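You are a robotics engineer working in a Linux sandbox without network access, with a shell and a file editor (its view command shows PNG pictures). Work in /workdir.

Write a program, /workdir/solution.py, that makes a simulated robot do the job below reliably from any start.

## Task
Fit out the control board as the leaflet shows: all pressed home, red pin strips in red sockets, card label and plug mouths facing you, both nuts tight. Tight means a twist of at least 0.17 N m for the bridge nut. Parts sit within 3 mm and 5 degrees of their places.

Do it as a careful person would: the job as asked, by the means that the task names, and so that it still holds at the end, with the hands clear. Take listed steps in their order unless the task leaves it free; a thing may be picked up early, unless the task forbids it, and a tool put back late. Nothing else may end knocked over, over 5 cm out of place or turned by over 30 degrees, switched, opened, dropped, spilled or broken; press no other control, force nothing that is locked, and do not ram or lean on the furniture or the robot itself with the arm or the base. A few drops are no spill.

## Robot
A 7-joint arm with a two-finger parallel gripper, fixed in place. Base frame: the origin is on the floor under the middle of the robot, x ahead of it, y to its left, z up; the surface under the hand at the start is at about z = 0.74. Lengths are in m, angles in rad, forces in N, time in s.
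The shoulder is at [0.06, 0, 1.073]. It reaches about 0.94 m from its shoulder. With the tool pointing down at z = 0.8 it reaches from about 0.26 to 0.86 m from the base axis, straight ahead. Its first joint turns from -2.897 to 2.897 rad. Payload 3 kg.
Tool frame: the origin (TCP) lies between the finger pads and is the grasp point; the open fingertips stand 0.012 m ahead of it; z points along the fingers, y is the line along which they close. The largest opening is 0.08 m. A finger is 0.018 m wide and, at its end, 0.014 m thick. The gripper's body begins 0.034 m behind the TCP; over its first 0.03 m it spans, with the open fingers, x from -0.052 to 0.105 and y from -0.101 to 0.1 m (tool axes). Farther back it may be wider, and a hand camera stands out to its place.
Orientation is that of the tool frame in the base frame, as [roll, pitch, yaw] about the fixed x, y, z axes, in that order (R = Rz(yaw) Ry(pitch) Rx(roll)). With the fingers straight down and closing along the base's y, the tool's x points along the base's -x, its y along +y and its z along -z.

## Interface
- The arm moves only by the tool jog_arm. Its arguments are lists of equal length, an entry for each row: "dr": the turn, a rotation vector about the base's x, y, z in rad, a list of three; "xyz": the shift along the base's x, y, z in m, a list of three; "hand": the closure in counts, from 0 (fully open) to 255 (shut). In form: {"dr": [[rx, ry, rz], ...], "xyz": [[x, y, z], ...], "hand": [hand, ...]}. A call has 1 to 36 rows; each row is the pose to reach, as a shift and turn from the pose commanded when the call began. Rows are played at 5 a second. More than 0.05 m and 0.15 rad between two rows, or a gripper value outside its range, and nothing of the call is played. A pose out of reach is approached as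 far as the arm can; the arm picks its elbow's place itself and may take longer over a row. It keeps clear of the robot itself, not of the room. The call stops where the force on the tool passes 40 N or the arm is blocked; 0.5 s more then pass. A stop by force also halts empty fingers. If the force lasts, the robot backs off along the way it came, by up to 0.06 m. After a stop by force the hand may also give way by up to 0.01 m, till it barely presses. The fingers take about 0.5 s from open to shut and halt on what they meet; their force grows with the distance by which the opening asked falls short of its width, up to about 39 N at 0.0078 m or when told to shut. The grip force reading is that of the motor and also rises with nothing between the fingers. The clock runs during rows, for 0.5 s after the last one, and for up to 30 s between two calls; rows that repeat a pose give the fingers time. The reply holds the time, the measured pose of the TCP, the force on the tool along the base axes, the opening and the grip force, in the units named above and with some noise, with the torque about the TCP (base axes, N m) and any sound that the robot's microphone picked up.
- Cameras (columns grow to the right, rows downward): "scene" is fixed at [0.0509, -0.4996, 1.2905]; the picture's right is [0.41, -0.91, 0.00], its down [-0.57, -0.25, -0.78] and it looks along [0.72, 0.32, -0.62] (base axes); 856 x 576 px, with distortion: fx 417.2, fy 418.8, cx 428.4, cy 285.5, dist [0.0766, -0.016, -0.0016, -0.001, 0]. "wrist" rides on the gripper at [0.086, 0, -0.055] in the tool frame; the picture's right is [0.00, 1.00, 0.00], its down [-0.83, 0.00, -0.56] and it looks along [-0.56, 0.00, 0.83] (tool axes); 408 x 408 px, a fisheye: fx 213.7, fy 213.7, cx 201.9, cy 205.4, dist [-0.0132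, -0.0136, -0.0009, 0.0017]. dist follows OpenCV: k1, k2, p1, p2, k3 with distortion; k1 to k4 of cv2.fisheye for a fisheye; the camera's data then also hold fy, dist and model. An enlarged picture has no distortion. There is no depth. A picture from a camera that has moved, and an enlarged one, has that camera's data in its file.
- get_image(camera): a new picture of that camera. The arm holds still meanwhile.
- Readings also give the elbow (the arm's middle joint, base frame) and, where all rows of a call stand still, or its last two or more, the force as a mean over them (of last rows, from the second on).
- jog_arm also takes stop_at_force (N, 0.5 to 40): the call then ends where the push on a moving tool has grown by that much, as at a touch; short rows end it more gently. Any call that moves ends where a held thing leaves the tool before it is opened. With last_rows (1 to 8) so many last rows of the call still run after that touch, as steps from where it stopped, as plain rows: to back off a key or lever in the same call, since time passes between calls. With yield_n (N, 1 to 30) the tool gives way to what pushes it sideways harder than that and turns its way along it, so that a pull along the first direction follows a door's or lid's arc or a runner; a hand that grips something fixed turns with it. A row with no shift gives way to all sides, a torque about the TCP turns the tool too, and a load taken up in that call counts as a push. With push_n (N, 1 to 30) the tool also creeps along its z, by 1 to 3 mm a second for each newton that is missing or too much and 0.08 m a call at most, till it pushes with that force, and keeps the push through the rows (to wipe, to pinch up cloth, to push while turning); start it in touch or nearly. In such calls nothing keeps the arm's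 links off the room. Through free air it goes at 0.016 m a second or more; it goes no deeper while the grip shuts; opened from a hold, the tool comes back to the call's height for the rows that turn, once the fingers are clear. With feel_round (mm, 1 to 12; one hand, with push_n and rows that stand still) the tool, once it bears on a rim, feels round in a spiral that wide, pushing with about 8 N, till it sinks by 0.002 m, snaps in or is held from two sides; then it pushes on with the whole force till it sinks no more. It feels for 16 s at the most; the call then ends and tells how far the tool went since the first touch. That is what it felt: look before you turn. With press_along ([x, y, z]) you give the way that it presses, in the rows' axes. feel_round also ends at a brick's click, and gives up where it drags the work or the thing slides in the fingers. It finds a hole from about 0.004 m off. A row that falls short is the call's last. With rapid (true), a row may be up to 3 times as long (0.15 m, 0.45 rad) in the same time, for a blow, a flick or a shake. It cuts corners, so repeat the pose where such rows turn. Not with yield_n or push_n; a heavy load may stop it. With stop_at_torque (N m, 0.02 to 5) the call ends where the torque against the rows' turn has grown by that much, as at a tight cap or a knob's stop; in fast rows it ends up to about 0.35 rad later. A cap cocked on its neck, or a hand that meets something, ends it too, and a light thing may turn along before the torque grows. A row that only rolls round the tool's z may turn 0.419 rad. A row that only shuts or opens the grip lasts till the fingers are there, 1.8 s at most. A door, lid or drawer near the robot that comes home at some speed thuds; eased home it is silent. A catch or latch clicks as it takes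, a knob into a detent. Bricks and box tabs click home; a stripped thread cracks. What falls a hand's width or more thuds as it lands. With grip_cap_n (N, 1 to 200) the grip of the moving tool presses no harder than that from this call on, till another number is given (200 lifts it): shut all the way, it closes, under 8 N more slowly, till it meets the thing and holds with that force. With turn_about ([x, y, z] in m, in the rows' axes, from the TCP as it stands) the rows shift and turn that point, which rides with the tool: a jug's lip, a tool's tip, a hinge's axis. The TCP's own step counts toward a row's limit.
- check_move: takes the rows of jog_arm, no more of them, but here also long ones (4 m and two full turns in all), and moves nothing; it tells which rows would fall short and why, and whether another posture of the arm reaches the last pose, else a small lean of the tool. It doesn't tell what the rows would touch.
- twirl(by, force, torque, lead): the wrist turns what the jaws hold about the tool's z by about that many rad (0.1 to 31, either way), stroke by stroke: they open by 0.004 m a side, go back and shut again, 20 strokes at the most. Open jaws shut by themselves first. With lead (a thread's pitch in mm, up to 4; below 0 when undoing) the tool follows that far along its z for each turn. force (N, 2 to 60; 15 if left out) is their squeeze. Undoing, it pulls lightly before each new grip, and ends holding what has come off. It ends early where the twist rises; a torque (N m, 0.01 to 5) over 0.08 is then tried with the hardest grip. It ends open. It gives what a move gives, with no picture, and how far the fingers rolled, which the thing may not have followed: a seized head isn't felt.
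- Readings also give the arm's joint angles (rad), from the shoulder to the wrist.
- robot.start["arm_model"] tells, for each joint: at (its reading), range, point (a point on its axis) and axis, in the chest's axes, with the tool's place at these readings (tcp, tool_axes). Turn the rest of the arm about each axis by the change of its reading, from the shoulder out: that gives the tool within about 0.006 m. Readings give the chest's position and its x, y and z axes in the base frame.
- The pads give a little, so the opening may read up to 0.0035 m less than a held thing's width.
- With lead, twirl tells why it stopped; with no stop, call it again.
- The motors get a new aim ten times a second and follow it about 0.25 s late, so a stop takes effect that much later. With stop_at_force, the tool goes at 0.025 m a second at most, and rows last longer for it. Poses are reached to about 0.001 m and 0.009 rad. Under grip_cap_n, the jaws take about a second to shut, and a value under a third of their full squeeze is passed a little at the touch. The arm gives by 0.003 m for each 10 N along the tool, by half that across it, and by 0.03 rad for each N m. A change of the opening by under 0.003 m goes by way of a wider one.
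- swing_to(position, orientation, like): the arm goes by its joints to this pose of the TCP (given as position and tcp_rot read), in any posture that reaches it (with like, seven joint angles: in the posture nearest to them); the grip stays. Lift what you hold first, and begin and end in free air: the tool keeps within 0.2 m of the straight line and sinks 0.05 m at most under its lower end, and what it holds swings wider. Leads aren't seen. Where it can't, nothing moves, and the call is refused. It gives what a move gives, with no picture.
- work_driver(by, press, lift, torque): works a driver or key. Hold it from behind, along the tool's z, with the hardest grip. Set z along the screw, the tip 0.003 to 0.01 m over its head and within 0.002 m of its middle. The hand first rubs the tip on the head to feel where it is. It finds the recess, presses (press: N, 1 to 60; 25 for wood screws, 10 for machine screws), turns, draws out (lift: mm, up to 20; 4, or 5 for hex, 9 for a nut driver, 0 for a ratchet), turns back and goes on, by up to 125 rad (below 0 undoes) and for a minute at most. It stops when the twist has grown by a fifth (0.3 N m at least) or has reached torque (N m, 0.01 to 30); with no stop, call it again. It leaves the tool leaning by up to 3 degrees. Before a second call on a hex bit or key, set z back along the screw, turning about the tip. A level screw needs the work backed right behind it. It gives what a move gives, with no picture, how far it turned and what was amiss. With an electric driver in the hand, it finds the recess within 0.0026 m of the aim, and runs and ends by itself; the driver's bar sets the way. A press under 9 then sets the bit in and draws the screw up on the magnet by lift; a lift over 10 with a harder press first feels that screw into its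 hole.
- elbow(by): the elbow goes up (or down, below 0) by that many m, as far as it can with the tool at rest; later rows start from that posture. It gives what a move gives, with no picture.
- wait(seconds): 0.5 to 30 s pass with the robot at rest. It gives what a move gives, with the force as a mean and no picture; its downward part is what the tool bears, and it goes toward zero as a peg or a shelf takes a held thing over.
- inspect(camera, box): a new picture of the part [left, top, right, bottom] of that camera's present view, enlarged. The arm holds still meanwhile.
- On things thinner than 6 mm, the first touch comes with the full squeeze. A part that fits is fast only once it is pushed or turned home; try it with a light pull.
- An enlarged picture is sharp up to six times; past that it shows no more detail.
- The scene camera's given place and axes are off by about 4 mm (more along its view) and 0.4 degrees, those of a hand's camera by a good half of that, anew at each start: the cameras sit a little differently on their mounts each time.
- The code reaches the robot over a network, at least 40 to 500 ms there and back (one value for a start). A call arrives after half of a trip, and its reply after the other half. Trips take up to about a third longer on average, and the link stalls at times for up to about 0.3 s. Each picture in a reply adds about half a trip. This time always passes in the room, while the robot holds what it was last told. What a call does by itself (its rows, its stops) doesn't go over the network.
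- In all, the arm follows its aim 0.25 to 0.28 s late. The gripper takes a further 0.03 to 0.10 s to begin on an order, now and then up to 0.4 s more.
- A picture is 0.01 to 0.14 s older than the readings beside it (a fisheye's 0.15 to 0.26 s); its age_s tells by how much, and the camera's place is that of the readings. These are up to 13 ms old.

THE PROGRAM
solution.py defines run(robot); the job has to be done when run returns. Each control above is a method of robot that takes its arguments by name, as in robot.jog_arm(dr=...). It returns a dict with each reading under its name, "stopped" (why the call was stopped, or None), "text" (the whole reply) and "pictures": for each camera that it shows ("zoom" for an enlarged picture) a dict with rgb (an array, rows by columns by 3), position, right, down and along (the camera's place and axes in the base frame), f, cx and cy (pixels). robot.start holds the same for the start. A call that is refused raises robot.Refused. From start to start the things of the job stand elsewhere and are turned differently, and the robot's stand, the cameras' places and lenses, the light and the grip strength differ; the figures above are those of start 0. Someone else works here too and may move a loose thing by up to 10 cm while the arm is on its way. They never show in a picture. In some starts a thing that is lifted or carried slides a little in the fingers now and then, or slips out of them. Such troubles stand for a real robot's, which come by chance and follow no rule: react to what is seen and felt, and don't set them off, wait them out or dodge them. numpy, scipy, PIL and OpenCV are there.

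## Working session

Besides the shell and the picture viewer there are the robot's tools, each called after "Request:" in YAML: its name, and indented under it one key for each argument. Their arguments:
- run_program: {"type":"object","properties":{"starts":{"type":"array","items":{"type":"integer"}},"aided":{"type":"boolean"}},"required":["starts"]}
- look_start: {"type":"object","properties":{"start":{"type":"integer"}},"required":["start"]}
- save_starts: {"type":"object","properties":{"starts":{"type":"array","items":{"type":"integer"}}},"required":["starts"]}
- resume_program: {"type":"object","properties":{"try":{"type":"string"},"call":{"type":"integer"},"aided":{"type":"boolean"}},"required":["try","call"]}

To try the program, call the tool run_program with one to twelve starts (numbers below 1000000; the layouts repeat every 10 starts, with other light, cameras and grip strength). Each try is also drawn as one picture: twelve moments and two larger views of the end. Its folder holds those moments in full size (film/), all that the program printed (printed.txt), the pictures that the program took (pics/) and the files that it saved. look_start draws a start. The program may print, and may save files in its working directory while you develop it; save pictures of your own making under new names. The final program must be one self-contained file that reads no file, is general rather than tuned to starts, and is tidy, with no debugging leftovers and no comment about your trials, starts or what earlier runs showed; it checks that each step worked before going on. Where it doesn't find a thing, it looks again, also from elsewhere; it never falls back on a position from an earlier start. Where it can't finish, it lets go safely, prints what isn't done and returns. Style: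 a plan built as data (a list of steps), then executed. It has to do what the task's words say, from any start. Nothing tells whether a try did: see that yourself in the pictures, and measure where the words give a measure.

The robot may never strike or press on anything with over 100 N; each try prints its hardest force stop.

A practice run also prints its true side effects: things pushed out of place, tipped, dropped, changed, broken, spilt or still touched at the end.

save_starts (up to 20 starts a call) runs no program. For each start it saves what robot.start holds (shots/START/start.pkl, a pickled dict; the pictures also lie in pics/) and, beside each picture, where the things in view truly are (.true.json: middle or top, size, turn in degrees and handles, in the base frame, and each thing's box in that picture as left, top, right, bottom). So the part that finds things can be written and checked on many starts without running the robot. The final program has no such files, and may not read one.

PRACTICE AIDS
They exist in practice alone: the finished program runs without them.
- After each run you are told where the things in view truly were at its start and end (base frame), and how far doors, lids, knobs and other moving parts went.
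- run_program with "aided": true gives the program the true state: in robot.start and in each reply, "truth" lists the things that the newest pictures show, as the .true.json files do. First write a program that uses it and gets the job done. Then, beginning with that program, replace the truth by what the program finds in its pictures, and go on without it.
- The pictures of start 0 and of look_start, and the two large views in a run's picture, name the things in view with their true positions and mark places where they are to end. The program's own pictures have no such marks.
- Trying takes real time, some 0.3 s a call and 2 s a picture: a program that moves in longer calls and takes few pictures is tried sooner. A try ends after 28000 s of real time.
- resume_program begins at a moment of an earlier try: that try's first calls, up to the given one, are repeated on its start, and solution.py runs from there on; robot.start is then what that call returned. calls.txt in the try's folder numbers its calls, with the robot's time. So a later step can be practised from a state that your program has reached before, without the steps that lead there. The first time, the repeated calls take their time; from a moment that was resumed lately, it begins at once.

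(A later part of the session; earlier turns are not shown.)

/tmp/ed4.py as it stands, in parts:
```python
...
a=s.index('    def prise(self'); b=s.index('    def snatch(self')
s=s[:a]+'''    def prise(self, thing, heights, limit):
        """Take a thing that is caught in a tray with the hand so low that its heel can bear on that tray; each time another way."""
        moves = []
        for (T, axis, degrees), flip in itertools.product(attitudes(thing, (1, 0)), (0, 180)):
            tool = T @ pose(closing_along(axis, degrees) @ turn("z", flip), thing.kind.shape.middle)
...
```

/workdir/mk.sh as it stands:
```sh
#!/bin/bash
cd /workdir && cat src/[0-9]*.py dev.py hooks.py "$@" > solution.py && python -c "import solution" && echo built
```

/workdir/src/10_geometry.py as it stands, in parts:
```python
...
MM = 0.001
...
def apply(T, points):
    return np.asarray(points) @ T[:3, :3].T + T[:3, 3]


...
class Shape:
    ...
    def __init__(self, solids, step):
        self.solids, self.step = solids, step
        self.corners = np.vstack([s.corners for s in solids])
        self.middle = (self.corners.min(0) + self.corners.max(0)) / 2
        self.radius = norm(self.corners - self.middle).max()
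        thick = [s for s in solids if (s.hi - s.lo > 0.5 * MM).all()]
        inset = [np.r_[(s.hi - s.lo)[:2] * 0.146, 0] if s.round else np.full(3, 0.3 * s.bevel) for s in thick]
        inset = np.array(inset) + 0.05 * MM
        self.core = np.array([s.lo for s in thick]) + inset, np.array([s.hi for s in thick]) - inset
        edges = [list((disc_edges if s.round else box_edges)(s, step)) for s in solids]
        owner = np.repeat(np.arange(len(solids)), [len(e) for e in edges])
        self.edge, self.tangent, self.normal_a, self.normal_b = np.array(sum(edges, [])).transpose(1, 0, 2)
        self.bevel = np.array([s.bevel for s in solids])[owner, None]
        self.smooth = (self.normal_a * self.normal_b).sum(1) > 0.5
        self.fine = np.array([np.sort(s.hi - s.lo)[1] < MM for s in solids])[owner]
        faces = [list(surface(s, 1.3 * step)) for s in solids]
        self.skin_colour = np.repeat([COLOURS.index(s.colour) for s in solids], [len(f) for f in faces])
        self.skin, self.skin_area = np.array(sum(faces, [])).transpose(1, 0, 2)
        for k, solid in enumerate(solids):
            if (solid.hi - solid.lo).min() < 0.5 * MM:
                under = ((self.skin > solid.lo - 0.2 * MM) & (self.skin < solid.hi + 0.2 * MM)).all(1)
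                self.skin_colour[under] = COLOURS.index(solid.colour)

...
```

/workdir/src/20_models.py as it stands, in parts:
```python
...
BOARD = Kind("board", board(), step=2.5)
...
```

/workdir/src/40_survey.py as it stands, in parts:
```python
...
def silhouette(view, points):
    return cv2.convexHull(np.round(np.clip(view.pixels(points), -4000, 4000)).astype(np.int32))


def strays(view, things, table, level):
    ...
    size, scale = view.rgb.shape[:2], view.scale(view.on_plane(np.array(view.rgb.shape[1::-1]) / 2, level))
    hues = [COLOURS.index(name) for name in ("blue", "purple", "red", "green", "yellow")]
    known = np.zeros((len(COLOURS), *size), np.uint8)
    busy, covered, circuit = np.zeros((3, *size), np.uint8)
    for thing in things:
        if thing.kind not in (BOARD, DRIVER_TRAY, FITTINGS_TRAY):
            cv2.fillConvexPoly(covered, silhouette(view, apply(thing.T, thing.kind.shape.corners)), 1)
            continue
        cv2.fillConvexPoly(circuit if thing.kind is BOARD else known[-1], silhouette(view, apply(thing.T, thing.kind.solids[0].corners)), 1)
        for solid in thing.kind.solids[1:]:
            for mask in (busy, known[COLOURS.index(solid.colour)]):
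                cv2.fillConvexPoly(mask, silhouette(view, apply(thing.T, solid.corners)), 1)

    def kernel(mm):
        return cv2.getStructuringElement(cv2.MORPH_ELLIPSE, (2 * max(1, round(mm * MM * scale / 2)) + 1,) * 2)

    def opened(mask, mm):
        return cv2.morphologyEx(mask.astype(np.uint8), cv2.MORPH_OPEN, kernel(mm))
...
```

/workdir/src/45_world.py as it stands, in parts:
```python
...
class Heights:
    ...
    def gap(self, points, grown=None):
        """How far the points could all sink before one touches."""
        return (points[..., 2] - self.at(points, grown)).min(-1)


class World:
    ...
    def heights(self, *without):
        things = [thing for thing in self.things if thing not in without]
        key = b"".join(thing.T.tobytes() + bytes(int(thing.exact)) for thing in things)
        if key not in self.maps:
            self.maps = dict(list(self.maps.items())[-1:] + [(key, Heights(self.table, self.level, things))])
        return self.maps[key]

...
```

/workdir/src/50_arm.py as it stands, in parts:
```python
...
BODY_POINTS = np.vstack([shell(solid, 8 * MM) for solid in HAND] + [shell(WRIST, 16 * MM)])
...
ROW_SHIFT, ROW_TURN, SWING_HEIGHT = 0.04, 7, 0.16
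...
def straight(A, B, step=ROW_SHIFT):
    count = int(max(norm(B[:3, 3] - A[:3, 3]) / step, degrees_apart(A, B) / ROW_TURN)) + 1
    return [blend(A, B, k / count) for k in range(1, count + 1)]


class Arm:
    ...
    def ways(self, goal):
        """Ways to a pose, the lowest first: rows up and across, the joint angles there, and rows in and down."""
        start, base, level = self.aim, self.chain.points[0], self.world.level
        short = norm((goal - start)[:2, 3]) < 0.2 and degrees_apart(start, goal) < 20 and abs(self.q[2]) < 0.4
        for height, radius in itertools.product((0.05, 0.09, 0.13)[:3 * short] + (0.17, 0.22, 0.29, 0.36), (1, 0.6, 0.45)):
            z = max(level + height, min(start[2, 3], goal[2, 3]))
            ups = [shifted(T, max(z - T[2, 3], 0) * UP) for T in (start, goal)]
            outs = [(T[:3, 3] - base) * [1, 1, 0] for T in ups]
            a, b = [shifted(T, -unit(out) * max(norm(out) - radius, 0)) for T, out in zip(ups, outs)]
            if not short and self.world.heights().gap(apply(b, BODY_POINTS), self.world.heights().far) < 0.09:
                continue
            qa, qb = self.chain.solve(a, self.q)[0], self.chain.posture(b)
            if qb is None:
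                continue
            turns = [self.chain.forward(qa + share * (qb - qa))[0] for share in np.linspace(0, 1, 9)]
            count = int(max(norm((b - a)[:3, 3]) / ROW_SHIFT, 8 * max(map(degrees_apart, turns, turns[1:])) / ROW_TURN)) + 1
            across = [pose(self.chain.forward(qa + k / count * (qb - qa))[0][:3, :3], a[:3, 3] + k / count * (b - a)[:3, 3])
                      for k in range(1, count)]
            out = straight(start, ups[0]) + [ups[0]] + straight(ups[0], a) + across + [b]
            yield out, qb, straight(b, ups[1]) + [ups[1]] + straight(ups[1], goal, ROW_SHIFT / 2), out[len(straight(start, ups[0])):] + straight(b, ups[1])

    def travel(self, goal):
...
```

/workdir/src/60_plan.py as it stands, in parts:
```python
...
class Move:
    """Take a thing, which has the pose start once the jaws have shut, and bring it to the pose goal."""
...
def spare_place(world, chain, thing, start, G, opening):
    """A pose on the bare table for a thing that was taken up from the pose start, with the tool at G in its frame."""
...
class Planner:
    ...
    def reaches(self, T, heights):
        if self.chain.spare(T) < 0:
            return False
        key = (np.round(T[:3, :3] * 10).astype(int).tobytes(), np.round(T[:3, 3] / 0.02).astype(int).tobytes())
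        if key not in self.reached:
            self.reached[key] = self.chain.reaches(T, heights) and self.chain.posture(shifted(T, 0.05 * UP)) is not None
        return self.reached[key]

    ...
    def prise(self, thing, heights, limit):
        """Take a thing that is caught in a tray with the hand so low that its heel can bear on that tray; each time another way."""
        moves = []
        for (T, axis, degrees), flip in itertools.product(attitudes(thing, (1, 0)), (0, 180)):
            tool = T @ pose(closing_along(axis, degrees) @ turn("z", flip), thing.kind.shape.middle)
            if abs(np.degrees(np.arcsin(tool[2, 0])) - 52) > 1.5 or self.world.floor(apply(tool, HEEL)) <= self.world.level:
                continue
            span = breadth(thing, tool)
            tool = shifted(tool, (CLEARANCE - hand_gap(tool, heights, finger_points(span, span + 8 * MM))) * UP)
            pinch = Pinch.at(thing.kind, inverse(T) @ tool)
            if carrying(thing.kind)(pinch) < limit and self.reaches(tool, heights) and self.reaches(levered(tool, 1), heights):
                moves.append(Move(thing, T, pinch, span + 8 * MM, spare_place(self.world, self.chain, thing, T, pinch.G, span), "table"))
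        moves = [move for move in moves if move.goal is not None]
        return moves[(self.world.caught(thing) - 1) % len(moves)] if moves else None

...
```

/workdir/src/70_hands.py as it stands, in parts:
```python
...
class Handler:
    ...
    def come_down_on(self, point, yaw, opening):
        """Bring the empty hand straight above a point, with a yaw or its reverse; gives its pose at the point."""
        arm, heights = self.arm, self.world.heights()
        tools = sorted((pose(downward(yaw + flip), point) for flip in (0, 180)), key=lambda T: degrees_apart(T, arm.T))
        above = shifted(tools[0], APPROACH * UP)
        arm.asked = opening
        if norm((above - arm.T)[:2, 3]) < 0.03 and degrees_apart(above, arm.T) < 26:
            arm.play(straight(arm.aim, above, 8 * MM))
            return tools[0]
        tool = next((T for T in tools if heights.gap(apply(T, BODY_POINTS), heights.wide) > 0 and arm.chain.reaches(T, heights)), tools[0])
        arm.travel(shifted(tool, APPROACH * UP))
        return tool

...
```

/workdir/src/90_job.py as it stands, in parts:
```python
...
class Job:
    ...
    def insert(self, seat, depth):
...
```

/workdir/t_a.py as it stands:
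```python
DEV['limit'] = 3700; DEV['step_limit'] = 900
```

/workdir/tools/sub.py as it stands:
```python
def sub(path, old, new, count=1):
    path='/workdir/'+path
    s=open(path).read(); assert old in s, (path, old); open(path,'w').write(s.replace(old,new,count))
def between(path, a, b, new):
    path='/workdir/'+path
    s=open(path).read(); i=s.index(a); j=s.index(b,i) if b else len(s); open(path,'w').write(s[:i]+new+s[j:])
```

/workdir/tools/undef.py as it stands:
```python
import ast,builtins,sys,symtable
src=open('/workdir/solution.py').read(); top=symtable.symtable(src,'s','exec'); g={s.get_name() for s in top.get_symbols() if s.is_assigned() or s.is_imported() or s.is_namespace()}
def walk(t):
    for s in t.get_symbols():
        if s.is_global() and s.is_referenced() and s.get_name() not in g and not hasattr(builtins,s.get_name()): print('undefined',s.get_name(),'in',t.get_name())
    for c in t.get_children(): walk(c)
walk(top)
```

```bash
cd /workdir; python - <<'EOF'
import sys; sys.path.insert(0,'/tmp')
from sub import *
sub('src/40_survey.py', '''        cv2.fillConvexPoly(circuit if thing.kind is BOARD else known[-1], silhouette(view, apply(thing.T, thing.kind.solids[0].corners)), 1)
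''', '''        base = silhouette(view, apply(thing.T, thing.kind.solids[0].corners))
        cv2.fillConvexPoly(circuit if thing.kind is BOARD else known[-1], base, 1)
''')
sub('src/50_arm.py', '''"""Ways to a pose, the lowest first: rows up and across, the joint angles there, and rows in and down."""''',
 '''"""Ways to a pose, the lowest first: rows up and across, the joint angles there, rows in and down, and those aloft."""''')
sub('src/50_arm.py', '''            out = straight(start, ups[0]) + [ups[0]] + straight(ups[0], a) + across + [b]
            yield out, qb, straight(b, ups[1]) + [ups[1]] + straight(ups[1], goal, ROW_SHIFT / 2), out[len(straight(start, ups[0])):] + straight(b, ups[1])
''', '''            over, inward = [ups[0]] + straight(ups[0], a) + across + [b], straight(b, ups[1])
            yield straight(start, ups[0]) + over, qb, inward + [ups[1]] + straight(ups[1], goal, ROW_SHIFT / 2), over + inward
''')
sub('src/60_plan.py', '''                moves.append(Move(thing, T, pinch, span + 8 * MM, spare_place(self.world, self.chain, thing, T, pinch.G, span), "table"))
''', '''                goal = spare_place(self.world, self.chain, thing, T, pinch.G, span)
                moves.append(Move(thing, T, pinch, span + 8 * MM, goal, "table"))
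''')
sub('src/70_hands.py', '''        tool = next((T for T in tools if heights.gap(apply(T, BODY_POINTS), heights.wide) > 0 and arm.chain.reaches(T, heights)), tools[0])
''', '''        roomy = (T for T in tools if heights.gap(apply(T, BODY_POINTS), heights.wide) > 0 and arm.chain.reaches(T, heights))
        tool = next(roomy, tools[0])
''')
EOF
cat src/30_view.py; cat src/[0-9]*.py > /tmp/clean.py; python - <<'EOF'
import ast, re, collections
src = open('/tmp/clean.py').read(); tree = ast.parse(src)
words = collections.Counter(re.findall(r'[A-Za-z_]\w*', src))
names = set()
for n in ast.walk(tree):
    if isinstance(n, (ast.FunctionDef, ast.ClassDef)): names.add(n.name)
    if isinstance(n, ast.Name) and isinstance(n.ctx, ast.Store): names.add(n.id)
    if isinstance(n, ast.Attribute) and isinstance(n.ctx, ast.Store): names.add(n.attr)
    if isinstance(n, ast.alias): names.add(n.asname or n.name)
print('once:', [n for n in names if words[n] < 2])
for f in ast.walk(tree):
    if isinstance(f, ast.FunctionDef):
        st = {n.id for n in ast.walk(f) if isinstance(n, ast.Name) and isinstance(n.ctx, ast.Store)} | {a.arg for a in f.args.args}
        ld = {n.id for n in ast.walk(f) if isinstance(n, ast.Name) and isinstance(n.ctx, ast.Load)}
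        if st - ld - {'_', 'self'}: print(f.name, st - ld)
EOF
```

```text
# ---------------------------------------------------------------- pictures

WOOD_TINT = np.array([0.21, -0.38])
LOG_LEVELS = np.log(np.arange(256, dtype=np.float32) + 25)


def sample(image, at):
    at = np.asarray(at, np.float32)
    return cv2.remap(image, at[..., 0], at[..., 1], cv2.INTER_LINEAR, borderMode=cv2.BORDER_REPLICATE)


def tints(rgb):
    """Log ratios of red and blue to green."""
    level = np.log(rgb.astype(np.float32) + 6)
    return level[..., [0, 2]] - level[..., 1:2]


def colour_maps(rgb, cast, usual):
    """How well each pixel agrees with each of the COLOURS, from 0 to 255; usual is the picture's brightness."""
    a, b = np.moveaxis(tints(rgb) - cast.astype(np.float32), -1, 0)
    hue, strength = np.degrees(np.arctan2(b, a)), np.hypot(a, b)
    light = rgb.max(-1).astype(np.float32) / np.float32(usual)

    def hued(start, end, least):
        return ramp((end - start) / 2 - np.abs(wrapped(hue - (start + end) / 2)), -5, 5) * ramp(strength, least - 0.1, least + 0.1)

    plain = ramp(strength, 0.32, 0.2)
    maps = dict(
        blue=hued(88, 172, 0.3), purple=hued(22, 82, 0.35), red=hued(-32, 22, 0.5), green=hued(190, 252, 0.3),
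        yellow=hued(-100, -60, 0.8) * ramp(a, 0.7, 0.55), orange=hued(-70, -35, 0.85) * ramp(a, 0.5, 0.62),
        black=ramp(light, 0.55, 0.3) * ramp(strength, 0.9, 0.6),
        white=ramp(strength, 0.4, 0.28) * ramp(light, 0.3, 0.5) * (0.55 + 0.45 * ramp(light, 1.0, 1.3)),
        grey=plain * ramp(light, 0.25, 0.4), metal=(0.4 + 0.6 * plain) * ramp(strength, 1.0, 0.7) * ramp(light, 0.15, 0.35),
        wood=hued(-76, -46, 0.26) * ramp(strength, 0.95, 0.75) * ramp(light, 0.25, 0.4), any=np.full_like(a, 0.5))
    return np.stack([maps[name] * 255 for name in COLOURS], -1).astype(np.uint8)


def camera_pose(picture):
    axes = np.stack([picture[k] for k in ("right", "down", "along")], 1)
    return pose(Rotation.from_matrix(axes).as_matrix(), picture["position"])


class Camera:
    """The wrist camera: what is given about it, and what has been learnt."""

    def __init__(self, picture, tool):
        self.mount, self.size = inverse(tool) @ camera_pose(picture), np.array(picture["rgb"].shape[1::-1])
        self.lens = np.array([[picture["f"], 0, picture["cx"]], [0, picture["fy"], picture["cy"]], [0, 0, 1]])
        self.dist = np.array(picture["dist"], float)
        self.error = np.zeros(7)    # of its mounting: turn, shift, and share of the focal length
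        self.cast = np.zeros(2)

    def box(self, tool, point, radius):
        """The part of the fisheye picture that holds a ball."""
        local = apply(inverse(tool @ self.mount), point)
        centre = cv2.fisheye.distortPoints((local[:2] / local[2]).reshape(1, 1, 2), self.lens, self.dist).ravel()
        half = np.clip(self.lens[0, 0] * radius / norm(local), 30, 150)
        centre = np.clip(centre, half, self.size - half - 1)
        return [*(centre - half).tolist(), *(centre + half).tolist()]

    def undistorted(self, picture, f=200, size=560):
        pinhole = np.array([[f, 0, size / 2], [0, f, size / 2], [0, 0, 1]])
        maps = cv2.fisheye.initUndistortRectifyMap(self.lens, self.dist, np.eye(3), pinhole, (size, size), cv2.CV_32FC1)
        return dict(picture, rgb=cv2.remap(picture["rgb"], *maps, cv2.INTER_LINEAR), f=f, cx=size / 2, cy=size / 2)


class View:
    """An undistorted picture with its camera's pose and the hand that stood in front of it."""

    def __init__(self, picture, camera, opening):
        self.rgb, self.camera, self.given_f = np.ascontiguousarray(picture["rgb"]), camera, picture["f"]
        self.given, self.centre = camera_pose(picture), np.array([picture["cx"], picture["cy"]])
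        self.usual = max(np.median(self.rgb.max(-1)), 70)
        self.tool, self.hand = self.given @ inverse(camera.mount), hand_screen(opening)
        self.correct()

    def correct(self):
        error = self.camera.error
        self.frame, self.f = self.given @ pose(rotmat(error[:3]), error[3:6]), self.given_f * (1 + error[6])
        self.eye = self.frame[:3, 3]

    @property
    @lru_cache(24)
    def soft(self):
        return cv2.GaussianBlur(cv2.LUT(self.rgb, LOG_LEVELS), (0, 0), 0.8)

    def colours(self, points):
        u, v = np.round(self.pixels(points)).astype(int).T
        return colour_maps(self.rgb[v, u], self.camera.cast, self.usual)

    def pixels(self, points):
        q = (points - self.eye) @ self.frame[:3, :3]
        return q[..., :2] / np.maximum(q[..., 2:], 1e-3) * self.f + self.centre

    def rays(self, pixels):
        flat = (np.asarray(pixels, float) - self.centre) / self.f
        return unit(np.concatenate([flat, np.ones_like(flat[..., :1])], -1) @ self.frame[:3, :3].T)

    def on_plane(self, pixels, z):
        ray = self.rays(pixels)
        return self.eye + ray * ((z - self.eye[2]) / np.minimum(ray[..., 2:], -1e-3))

    def scale(self, point):
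        """Pixels to the metre at that point."""
        return self.f / max((point - self.eye) @ self.frame[:3, 2], 0.01)

    def inside(self, points, border=3):
        uv = self.pixels(points)
        return ((uv > border) & (uv < np.array(self.rgb.shape[1::-1]) - 1 - border)).all(-1)

    def shows(self, points, screens=()):
        """Which points are in the picture and behind neither the hand nor the screens (pose, lo, hi)."""
        seen = self.inside(points)
        for T, lo, hi in [(self.tool, *self.hand), *screens]:
            back = inverse(T)
            seen[seen] = ~blocked(apply(back, points[seen]), apply(back, self.eye), lo, hi)
        return seen

    def edge_offsets(self, uv, normal, spread):
        """How far along its normal the nearest clear edge lies from each pixel, and how clear it is."""
        t = np.linspace(-2.5 * spread, 2.5 * spread, 21)
        at = (uv[:, None] + t[:, None] * normal[:, None]).astype(np.float32)
        half = max(0.6, spread / 6) * normal[:, None].astype(np.float32)
        step = norm(sample(self.soft, at + half) - sample(self.soft, at - half))
        top = step.max(1, keepdims=True)
        weight = (step / (top + 1e-6)) ** 2 * step / (step + 0.15) * np.exp(-0.5 * (t / spread) ** 2)
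        offset = weight @ t / (weight.sum(1) + 1e-9)
        return 1.3 * offset, top[:, 0] ** 2 / (top[:, 0] ** 2 + 0.06 ** 2)

    def edge_match(self, uv, normal, slack):
        """From 0 to 1: whether an edge that runs the right way passes within slack of each pixel."""
        at = uv[:, None] + np.linspace(-slack, slack, 5)[:, None] * normal[:, None]
        steps = [norm(sample(self.soft, at + d[:, None]) - sample(self.soft, at - d[:, None]))
                 for d in (normal, normal[:, ::-1] * [-1, 1])]
        clear = np.maximum(steps[0] - 1.5 * steps[1], 0).max(1)
        return clear ** 2 / (clear ** 2 + 0.05 ** 2)


def hand_screen(opening):
    """The boxes of the hand that can hide something from its camera, a little enlarged."""
    boxes = [(PALM.lo, PALM.hi + 2 * MM)]
    for solid, side in itertools.product(FINGER, SIDES):
        ends = (np.array([solid.lo - 0.5 * MM, solid.hi + MM]) + [0, opening / 2, 0]) * [1, side, 1]
        boxes.append((ends.min(0), ends.max(0)))
    return tuple(np.array(boxes).transpose(1, 0, 2))


# ---------------------------------------------------------------- fitting shapes to pictures

ROUGH = np.array([1.8, 1.6, 1.4, 1.2, 1.0, 0.8, 0.6, 0.45]) * MM
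FINE = np.array([0.6, 0.45, 0.35, 0.25, 0.2, 0.15]) * MM
FREE = np.array([0.3, 0.3, 0.3, 0.01, 0.01, 0.01])
UPRIGHT = np.array([1e-6, 1e-6, 0.3, 0.01, 0.01, 0.01])
ON_TABLE = np.array([1e-6, 1e-6, 0.3, 0.02, 0.02, 1e-7])
SEATED = np.array([0.1, 0.1, 0.01, 1e-4, 1e-4, 0.003])
SQUARE = np.array([1e-3, 1e-3, 1e-3, 1e-4, 1e-4, 1e-4])


def outline(shape, T, view, screens=()):
    """Visible edge samples: world points, pixels, picture normals, pixels moved per metre, and worth."""
    index, local, worth = shape.edges_seen(apply(inverse(T), view.eye), view.inside(apply(T, shape.edge)))
    points = apply(T, local)
    seen = view.shows(points, screens)
    index, points = index[seen], points[seen]
    uv = view.pixels(points)
    along = unit(view.pixels(points + 1e-4 * shape.tangent[index] @ T[:3, :3].T) - uv)
    normal = along[:, ::-1] * [-1, 1]
    depth = (points - view.eye) @ view.frame[:3, 2]
    lean = -(normal * (uv - view.centre)).sum(1) / view.f
    rate = np.c_[normal, lean] @ view.frame[:3, :3].T * (view.f / depth)[:, None]
    return points, uv, normal, rate, worth[seen]


def edge_terms(shape, T, view, spread, screens=()):
    """Linearised edge errors: points, pixels per metre, offsets in pixels and robust weights."""
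    points, uv, normal, rate, worth = outline(shape, T, view, screens)
    if not len(points):
        return points, rate, np.zeros(0), np.zeros(0)
    spread = max(1.2, spread * view.scale(points.mean(0)))
    offset, clear = view.edge_offsets(uv, normal, spread)
    return points, rate, offset, worth * clear / (1 + (offset / (1.2 * spread)) ** 2)


def stepped(T, about, step):
    return shifted(turned(T, rotmat(step[:3]), about), step[3:6])


def fit(shape, T, views, spreads, give=FREE, axes=np.eye(3), screens=(), anchor=None):
    """Move a shape onto the edges in the views. Springs tie it to the anchor: give is their play in turn and shift."""
    anchor = T if anchor is None else anchor
    frame = np.kron(np.eye(2), axes)
    spring = frame @ np.diag(1 / np.asarray(give) ** 2) @ frame.T
    for spread in spreads:
        middle = apply(T, shape.middle)
        stretch = np.r_[rotvec(T[:3, :3] @ anchor[:3, :3].T), middle - apply(anchor, shape.middle)]
        normal, pull = spring.copy(), -spring @ stretch
        for view in views:
            points, rate, offset, weight = edge_terms(shape, T, view, spread, screens)
            J = np.c_[np.cross(points - middle, rate), rate]
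            normal, pull = normal + J.T @ (J * weight[:, None]), pull + J.T @ (weight * offset)
        T = stepped(T, middle, np.linalg.solve(normal, pull))
    return T


def fit_camera(camera, shape, T, views, spreads):
    """Fit the camera's mounting errors along with the place of a shape that stands on the table."""
    spring = np.diag(1 / np.r_[ON_TABLE, [0.003] * 3, [0.002] * 3, 0.003] ** 2)
    for spread in spreads:
        middle = apply(T, shape.middle)
        normal, pull = spring.copy(), -spring @ np.r_[np.zeros(6), camera.error]
        for view in views:
            points, rate, offset, weight = edge_terms(shape, T, view, spread)
            q, a = (points - view.eye) @ view.frame[:3, :3], rate @ view.frame[:3, :3]
            J = np.c_[np.cross(points - middle, rate), rate, -np.cross(q, a), -a, (a * q)[:, :2].sum(1)]
            normal, pull = normal + J.T @ (J * weight[:, None]), pull + J.T @ (weight * offset)
        step = np.linalg.solve(normal, pull)
        T, camera.error = stepped(T, middle, step[:6]), camera.error + step[6:]
        for view in views:
            view.correct()
    return T


EDGE_PAR, AREA_WORTH = 0.45, 0.5


@dataclass
class Match:
    """How well a shape at a pose agrees with some views."""
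    T: np.ndarray
    score: float    # grows with all that it explains, in mm of edge
    edges: float    # share of its edges that were found
    colour: float   # share of its faces that have the right colour
    length: float   # mm of edge that were in view
    views: int
    lead: float = np.inf    # of its score over that of the pose turned back to front

    @property
    def fair(self):
        return self.edges > 0.45 and self.colour > 0.4 and self.score > 12 * self.views

    @property
    def good(self):
        return self.fair and self.edges > 0.75 and self.length > 60 and self.lead > 20


def match(shape, T, views, screens=()):
    length = found = area = right = 1e-9
    for view in views:
        points, uv, normal, _, worth = outline(shape, T, view, screens)
        if not len(points):
            continue
        worth = worth * shape.step / MM
        length += worth.sum()
        found += worth @ view.edge_match(uv, normal, max(0.7, 0.25 * MM * view.scale(points.mean(0))))
        skin = apply(T, shape.skin)
        telling = view.inside(skin) & (shape.skin_colour != COLOURS.index("any"))
        index, size = shape.skin_seen(apply(inverse(T), view.eye), telling)
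        seen = view.shows(skin[index], screens)
        index, size = index[seen], size[seen] / MM ** 2
        area += size.sum()
        right += size @ view.colours(skin[index])[np.arange(len(index)), shape.skin_colour[index]] / 255
    score = found - EDGE_PAR * length + AREA_WORTH * (right - area / 2)
    return Match(T, score, found / length, right / area, length, len(views))


# ---------------------------------------------------------------- searching for a part in any attitude

CELL, SPAN, SHIFT, BINS, SPINS = 1.2 * MM, 19, 9, 8, 30
SIDE = 2 * SPAN + 1
SHIFTS = np.array([s for s in itertools.product(range(-SHIFT, SHIFT + 1), repeat=2) if sum(s) % 2 == 0 and np.hypot(*s) < SHIFT + 1])


def sphere(n):
    z, angle = 1 - (2 * np.arange(n) + 1) / n, np.arange(n) * np.pi * (3 - np.sqrt(5))
    return np.c_[np.sqrt(1 - z * z) * np.cos(angle), np.sqrt(1 - z * z) * np.sin(angle), z]


def facing(along):
    """Camera axes (right, down, along) that look along a direction."""
    right = unit(np.cross(along, UP if abs(along[2]) < 0.99 else np.array([1.0, 0, 0])))
    return np.c_[right, np.cross(along, right), along]


LOOKS = np.array([facing(d) for d in sphere(220)])
ATTITUDES = np.array([look @ turn("z", 360 * k / SPINS) for look in LOOKS for k in range(SPINS)])


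def nearest_attitude(frames):
    look = (frames[:, :, 2] @ LOOKS[:, :, 2].T).argmax(1)
    spin = np.arctan2((frames[:, :, 0] * LOOKS[look, :, 1]).sum(1), (frames[:, :, 0] * LOOKS[look, :, 0]).sum(1))
    return look * SPINS + np.round(spin * SPINS / (2 * np.pi)).astype(int) % SPINS


def thinned(weight, n):
    """Indices of n samples drawn evenly by weight, and the weight that each then stands for."""
    return np.searchsorted(np.cumsum(weight), (np.arange(n) + 0.5) / n * weight.sum()), weight.sum() / n


class Sketches:
    """A shape's edges and colours from all ATTITUDES, as rows of a matrix over the cells of a Patch."""

    def __init__(self, shape, edges=56, faces=40):
        cells, weights = [], []
        for k, look in enumerate(LOOKS):
            eye, frames = shape.middle - 0.25 * look[:, 2], ATTITUDES[k * SPINS:(k + 1) * SPINS, :, :2]
            index, points, worth = shape.edges_seen(eye)
            pick, length = thinned(worth * shape.step / MM, edges)
            tangent = shape.tangent[index[pick]] @ frames
            channel = np.round(np.arctan2(tangent[..., 0], -tangent[..., 1]) * BINS / np.pi).astype(int) % BINS
            index, area = shape.skin_seen(eye)
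            spot, area = thinned(area / MM ** 2, faces)
            channel = np.c_[channel, np.tile(BINS + shape.skin_colour[index[spot]], (SPINS, 1))]
            at = (np.r_[points[pick], shape.skin[index[spot]]] - shape.middle) @ frames / CELL
            at = np.clip(np.round(at).astype(int), -SPAN, SPAN) + SPAN
            cells.append((channel * SIDE + at[..., 1]) * SIDE + at[..., 0])
            weights.append(np.tile(np.r_[np.full(edges, length), np.full(faces, AREA_WORTH * area)], SPINS))
        cells = np.vstack(cells).astype(np.int32)
        self.matrix = sparse.csr_matrix(
            (np.concatenate(weights).astype(np.float32), cells.ravel(), np.arange(len(cells) + 1) * cells.shape[1]),
            shape=(len(cells), (BINS + len(COLOURS)) * SIDE * SIDE))


class Patch:
    """The surroundings of a point in a view: what each cell says for an edge of each direction, and for each colour."""

    def __init__(self, view, point):
        self.eye, self.point, self.axes = view.eye, point, facing(unit(point - view.eye))
        n = SIDE + 2 * SHIFT

        def spots(per_cell):
            t = (np.arange(n * per_cell) - (n * per_cell - 1) / 2) * CELL / per_cell
            return point + np.stack(np.meshgrid(t, t), -1) @ self.axes[:, :2].T

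        def shrunk(image, per_cell):
            return cv2.resize(image, (n * per_cell, n * per_cell), interpolation=cv2.INTER_AREA)

        rgb = shrunk(sample(view.rgb, view.pixels(spots(6))), 3)
        level = cv2.GaussianBlur(np.log(rgb.astype(np.float32) + 25), (0, 0), 0.7)
        gy, gx = np.gradient(level, axis=(0, 1))
        maps = []
        for angle in np.arange(BINS) * np.pi / BINS:
            c, s = np.float32(np.cos(angle)), np.float32(np.sin(angle))
            clear = np.maximum(norm(c * gx + s * gy) - norm(c * gy - s * gx), 0)
            clear = cv2.dilate(clear ** 2 / (clear ** 2 + 0.035 ** 2), np.ones((3, 3)))
            maps.append(shrunk(cv2.GaussianBlur(clear, (0, 0), 1.2), 1) - 0.35)
        colours = colour_maps(rgb, view.camera.cast, view.usual)
        maps += [shrunk(colours[..., k].astype(np.float32), 1) / 255 - 0.5 for k in range(len(COLOURS))]
        maps = np.array(maps) * view.shows(spots(1).reshape(-1, 3)).reshape(n, n)
        self.colours = maps[BINS:]
        windows = np.lib.stride_tricks.sliding_window_view(maps, (2 * SHIFT + 1,) * 2, axis=(1, 2))
        self.windows = np.ascontiguousarray(windows[..., SHIFTS[:, 1] + SHIFT, SHIFTS[:, 0] + SHIFT]).reshape(-1, len(SHIFTS))

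    def area(self, colour):
        """The mm squared that have a colour, near the middle."""
        return (self.colours[COLOURS.index(colour), 14:-14, 14:-14] > 0.1).sum() * (CELL / MM) ** 2

    def rate(self, sketches):
        """Each sketch's best score, and the ray on which the shape's middle then lies."""
        scores = sketches.matrix @ self.windows
        at = self.point + SHIFTS[scores.argmax(1)] * CELL @ self.axes[:, :2].T
        return scores.max(1), unit(at - self.eye)


def alike(kind, A, B, degrees):
    """Whether two attitudes of a kind differ by less than that, front and back being taken as the same."""
    if kind.round:
        return degrees_between(A[:3, 2], B[:3, 2]) < degrees
    return min(degrees_apart(A, B), degrees_apart(A, B[:3, :3] * [-1, -1, 1])) < degrees


def guesses(kind, patches, floor, count):
    """A kind's likeliest upright pose and a few others, with their scores; floor is the height that it may rest on."""
    rated = [patch.rate(kind.sketches) for patch in patches]
    turns = patches[0].axes @ ATTITUDES.transpose(0, 2, 1)
    picks = [nearest_attitude(turns.transpose(0, 2, 1) @ patch.axes) for patch in patches]
    total = sum(scores[pick] + 15 * (turns[:, 2, 2] > 0.97) for (scores, _), pick in zip(rated, picks))
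    found, upright = [], np.argmax(total - 1e3 * (turns[:, 2, 2] < 0.97))
    for k in [upright, *np.argsort(-total)[:400]]:
        R = least_turn(turns[k, :, 2], UP) @ turns[k] if k == upright else turns[k]
        if any(alike(kind, R, T, 22) for T, _ in found):
            continue
        height = floor - ((kind.shape.corners - kind.shape.middle) @ R[2]).min()
        normal, pull = 0.05 * np.outer(UP, UP), 0.05 * height * UP
        for patch, (_, rays), pick in zip(patches, rated, picks):
            across = np.eye(3) - np.outer(rays[pick[k]], rays[pick[k]])
            normal, pull = normal + across, pull + across @ patch.eye
        found.append((pose(R, np.linalg.solve(normal, pull) - R @ kind.shape.middle), total[k]))
        if len(found) > count:
            break
    return found


def reversed_pose(T):
    return T @ pose(turn("z", 180))


def polished(shape, T, views, screens, give=FREE):
    for _ in range(4):
        before, T = T, fit(shape, T, views, np.r_[ROUGH[4:], FINE], give, screens=screens)
        if norm(apply(T, shape.corners) - apply(before, shape.corners)).max() < 0.25 * MM:
            break
    return T


def best_match(kind, starts, views, screens, bonus=lambda T: 0):
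    """Refine each starting pose and keep the one that explains the views best, the right way round."""
    def either_way(T):
        poses = (T, reversed_pose(T)) if kind.handed else (T,)
        best, *others = sorted((match(kind.shape, P, views, screens) for P in poses), key=lambda m: -m.score)
        best.lead = best.score - others[0].score if others else np.inf
        best.score += bonus(T)
        return best

    rough = sorted((either_way(fit(kind.shape, T, views, ROUGH, screens=screens)) for T in starts),
                   key=lambda m: -m.score)
    close = [m for m in rough[:2] if m.score > 0.6 * rough[0].score > 0 and m.edges > 0.3]
    best = max([either_way(polished(kind.shape, m.T, views, screens)) for m in close] or rough, key=lambda m: m.score)
    if close and best.T[2, 2] > 0.96:
        level = turned(best.T, least_turn(best.T[:3, 2], UP), apply(best.T, kind.shape.middle))
        best = max(best, either_way(polished(kind.shape, level, views, screens, UPRIGHT)), key=lambda m: m.score)
    return best
once: ['run']
__init__ {'k'}
```

```bash
cd /workdir; python - <<'EOF'
import sys; sys.path.insert(0,'/tmp')
from sub import *
sub('src/10_geometry.py', "        for k, solid in enumerate(solids):\n            if (solid.hi", "        for solid in solids:\n            if (solid.hi")
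EOF
./mk.sh t_a.py; python /tmp/undef.py; timeout 280 python mock.py 2>&1 | tail -8; cp -r src old/src_1850; cat src/[0-9]*.py > solution.py; python -c "import solution; print('clean ok')"; grep -n "open(\|pickle\|truth\|os\.\|time\." solution.py; df -h /workdir | tail -1; free -m
```

```text
built
The board is fitted out.
203 MB 2188 s 26 cpu 146 pics
clean ok
/dev/vda        252G  5.1G   77G   7% /
               total        used        free      shared  buff/cache   available
Mem:            3984         407        3331          13         493        3577
Swap:              0           0           0
```

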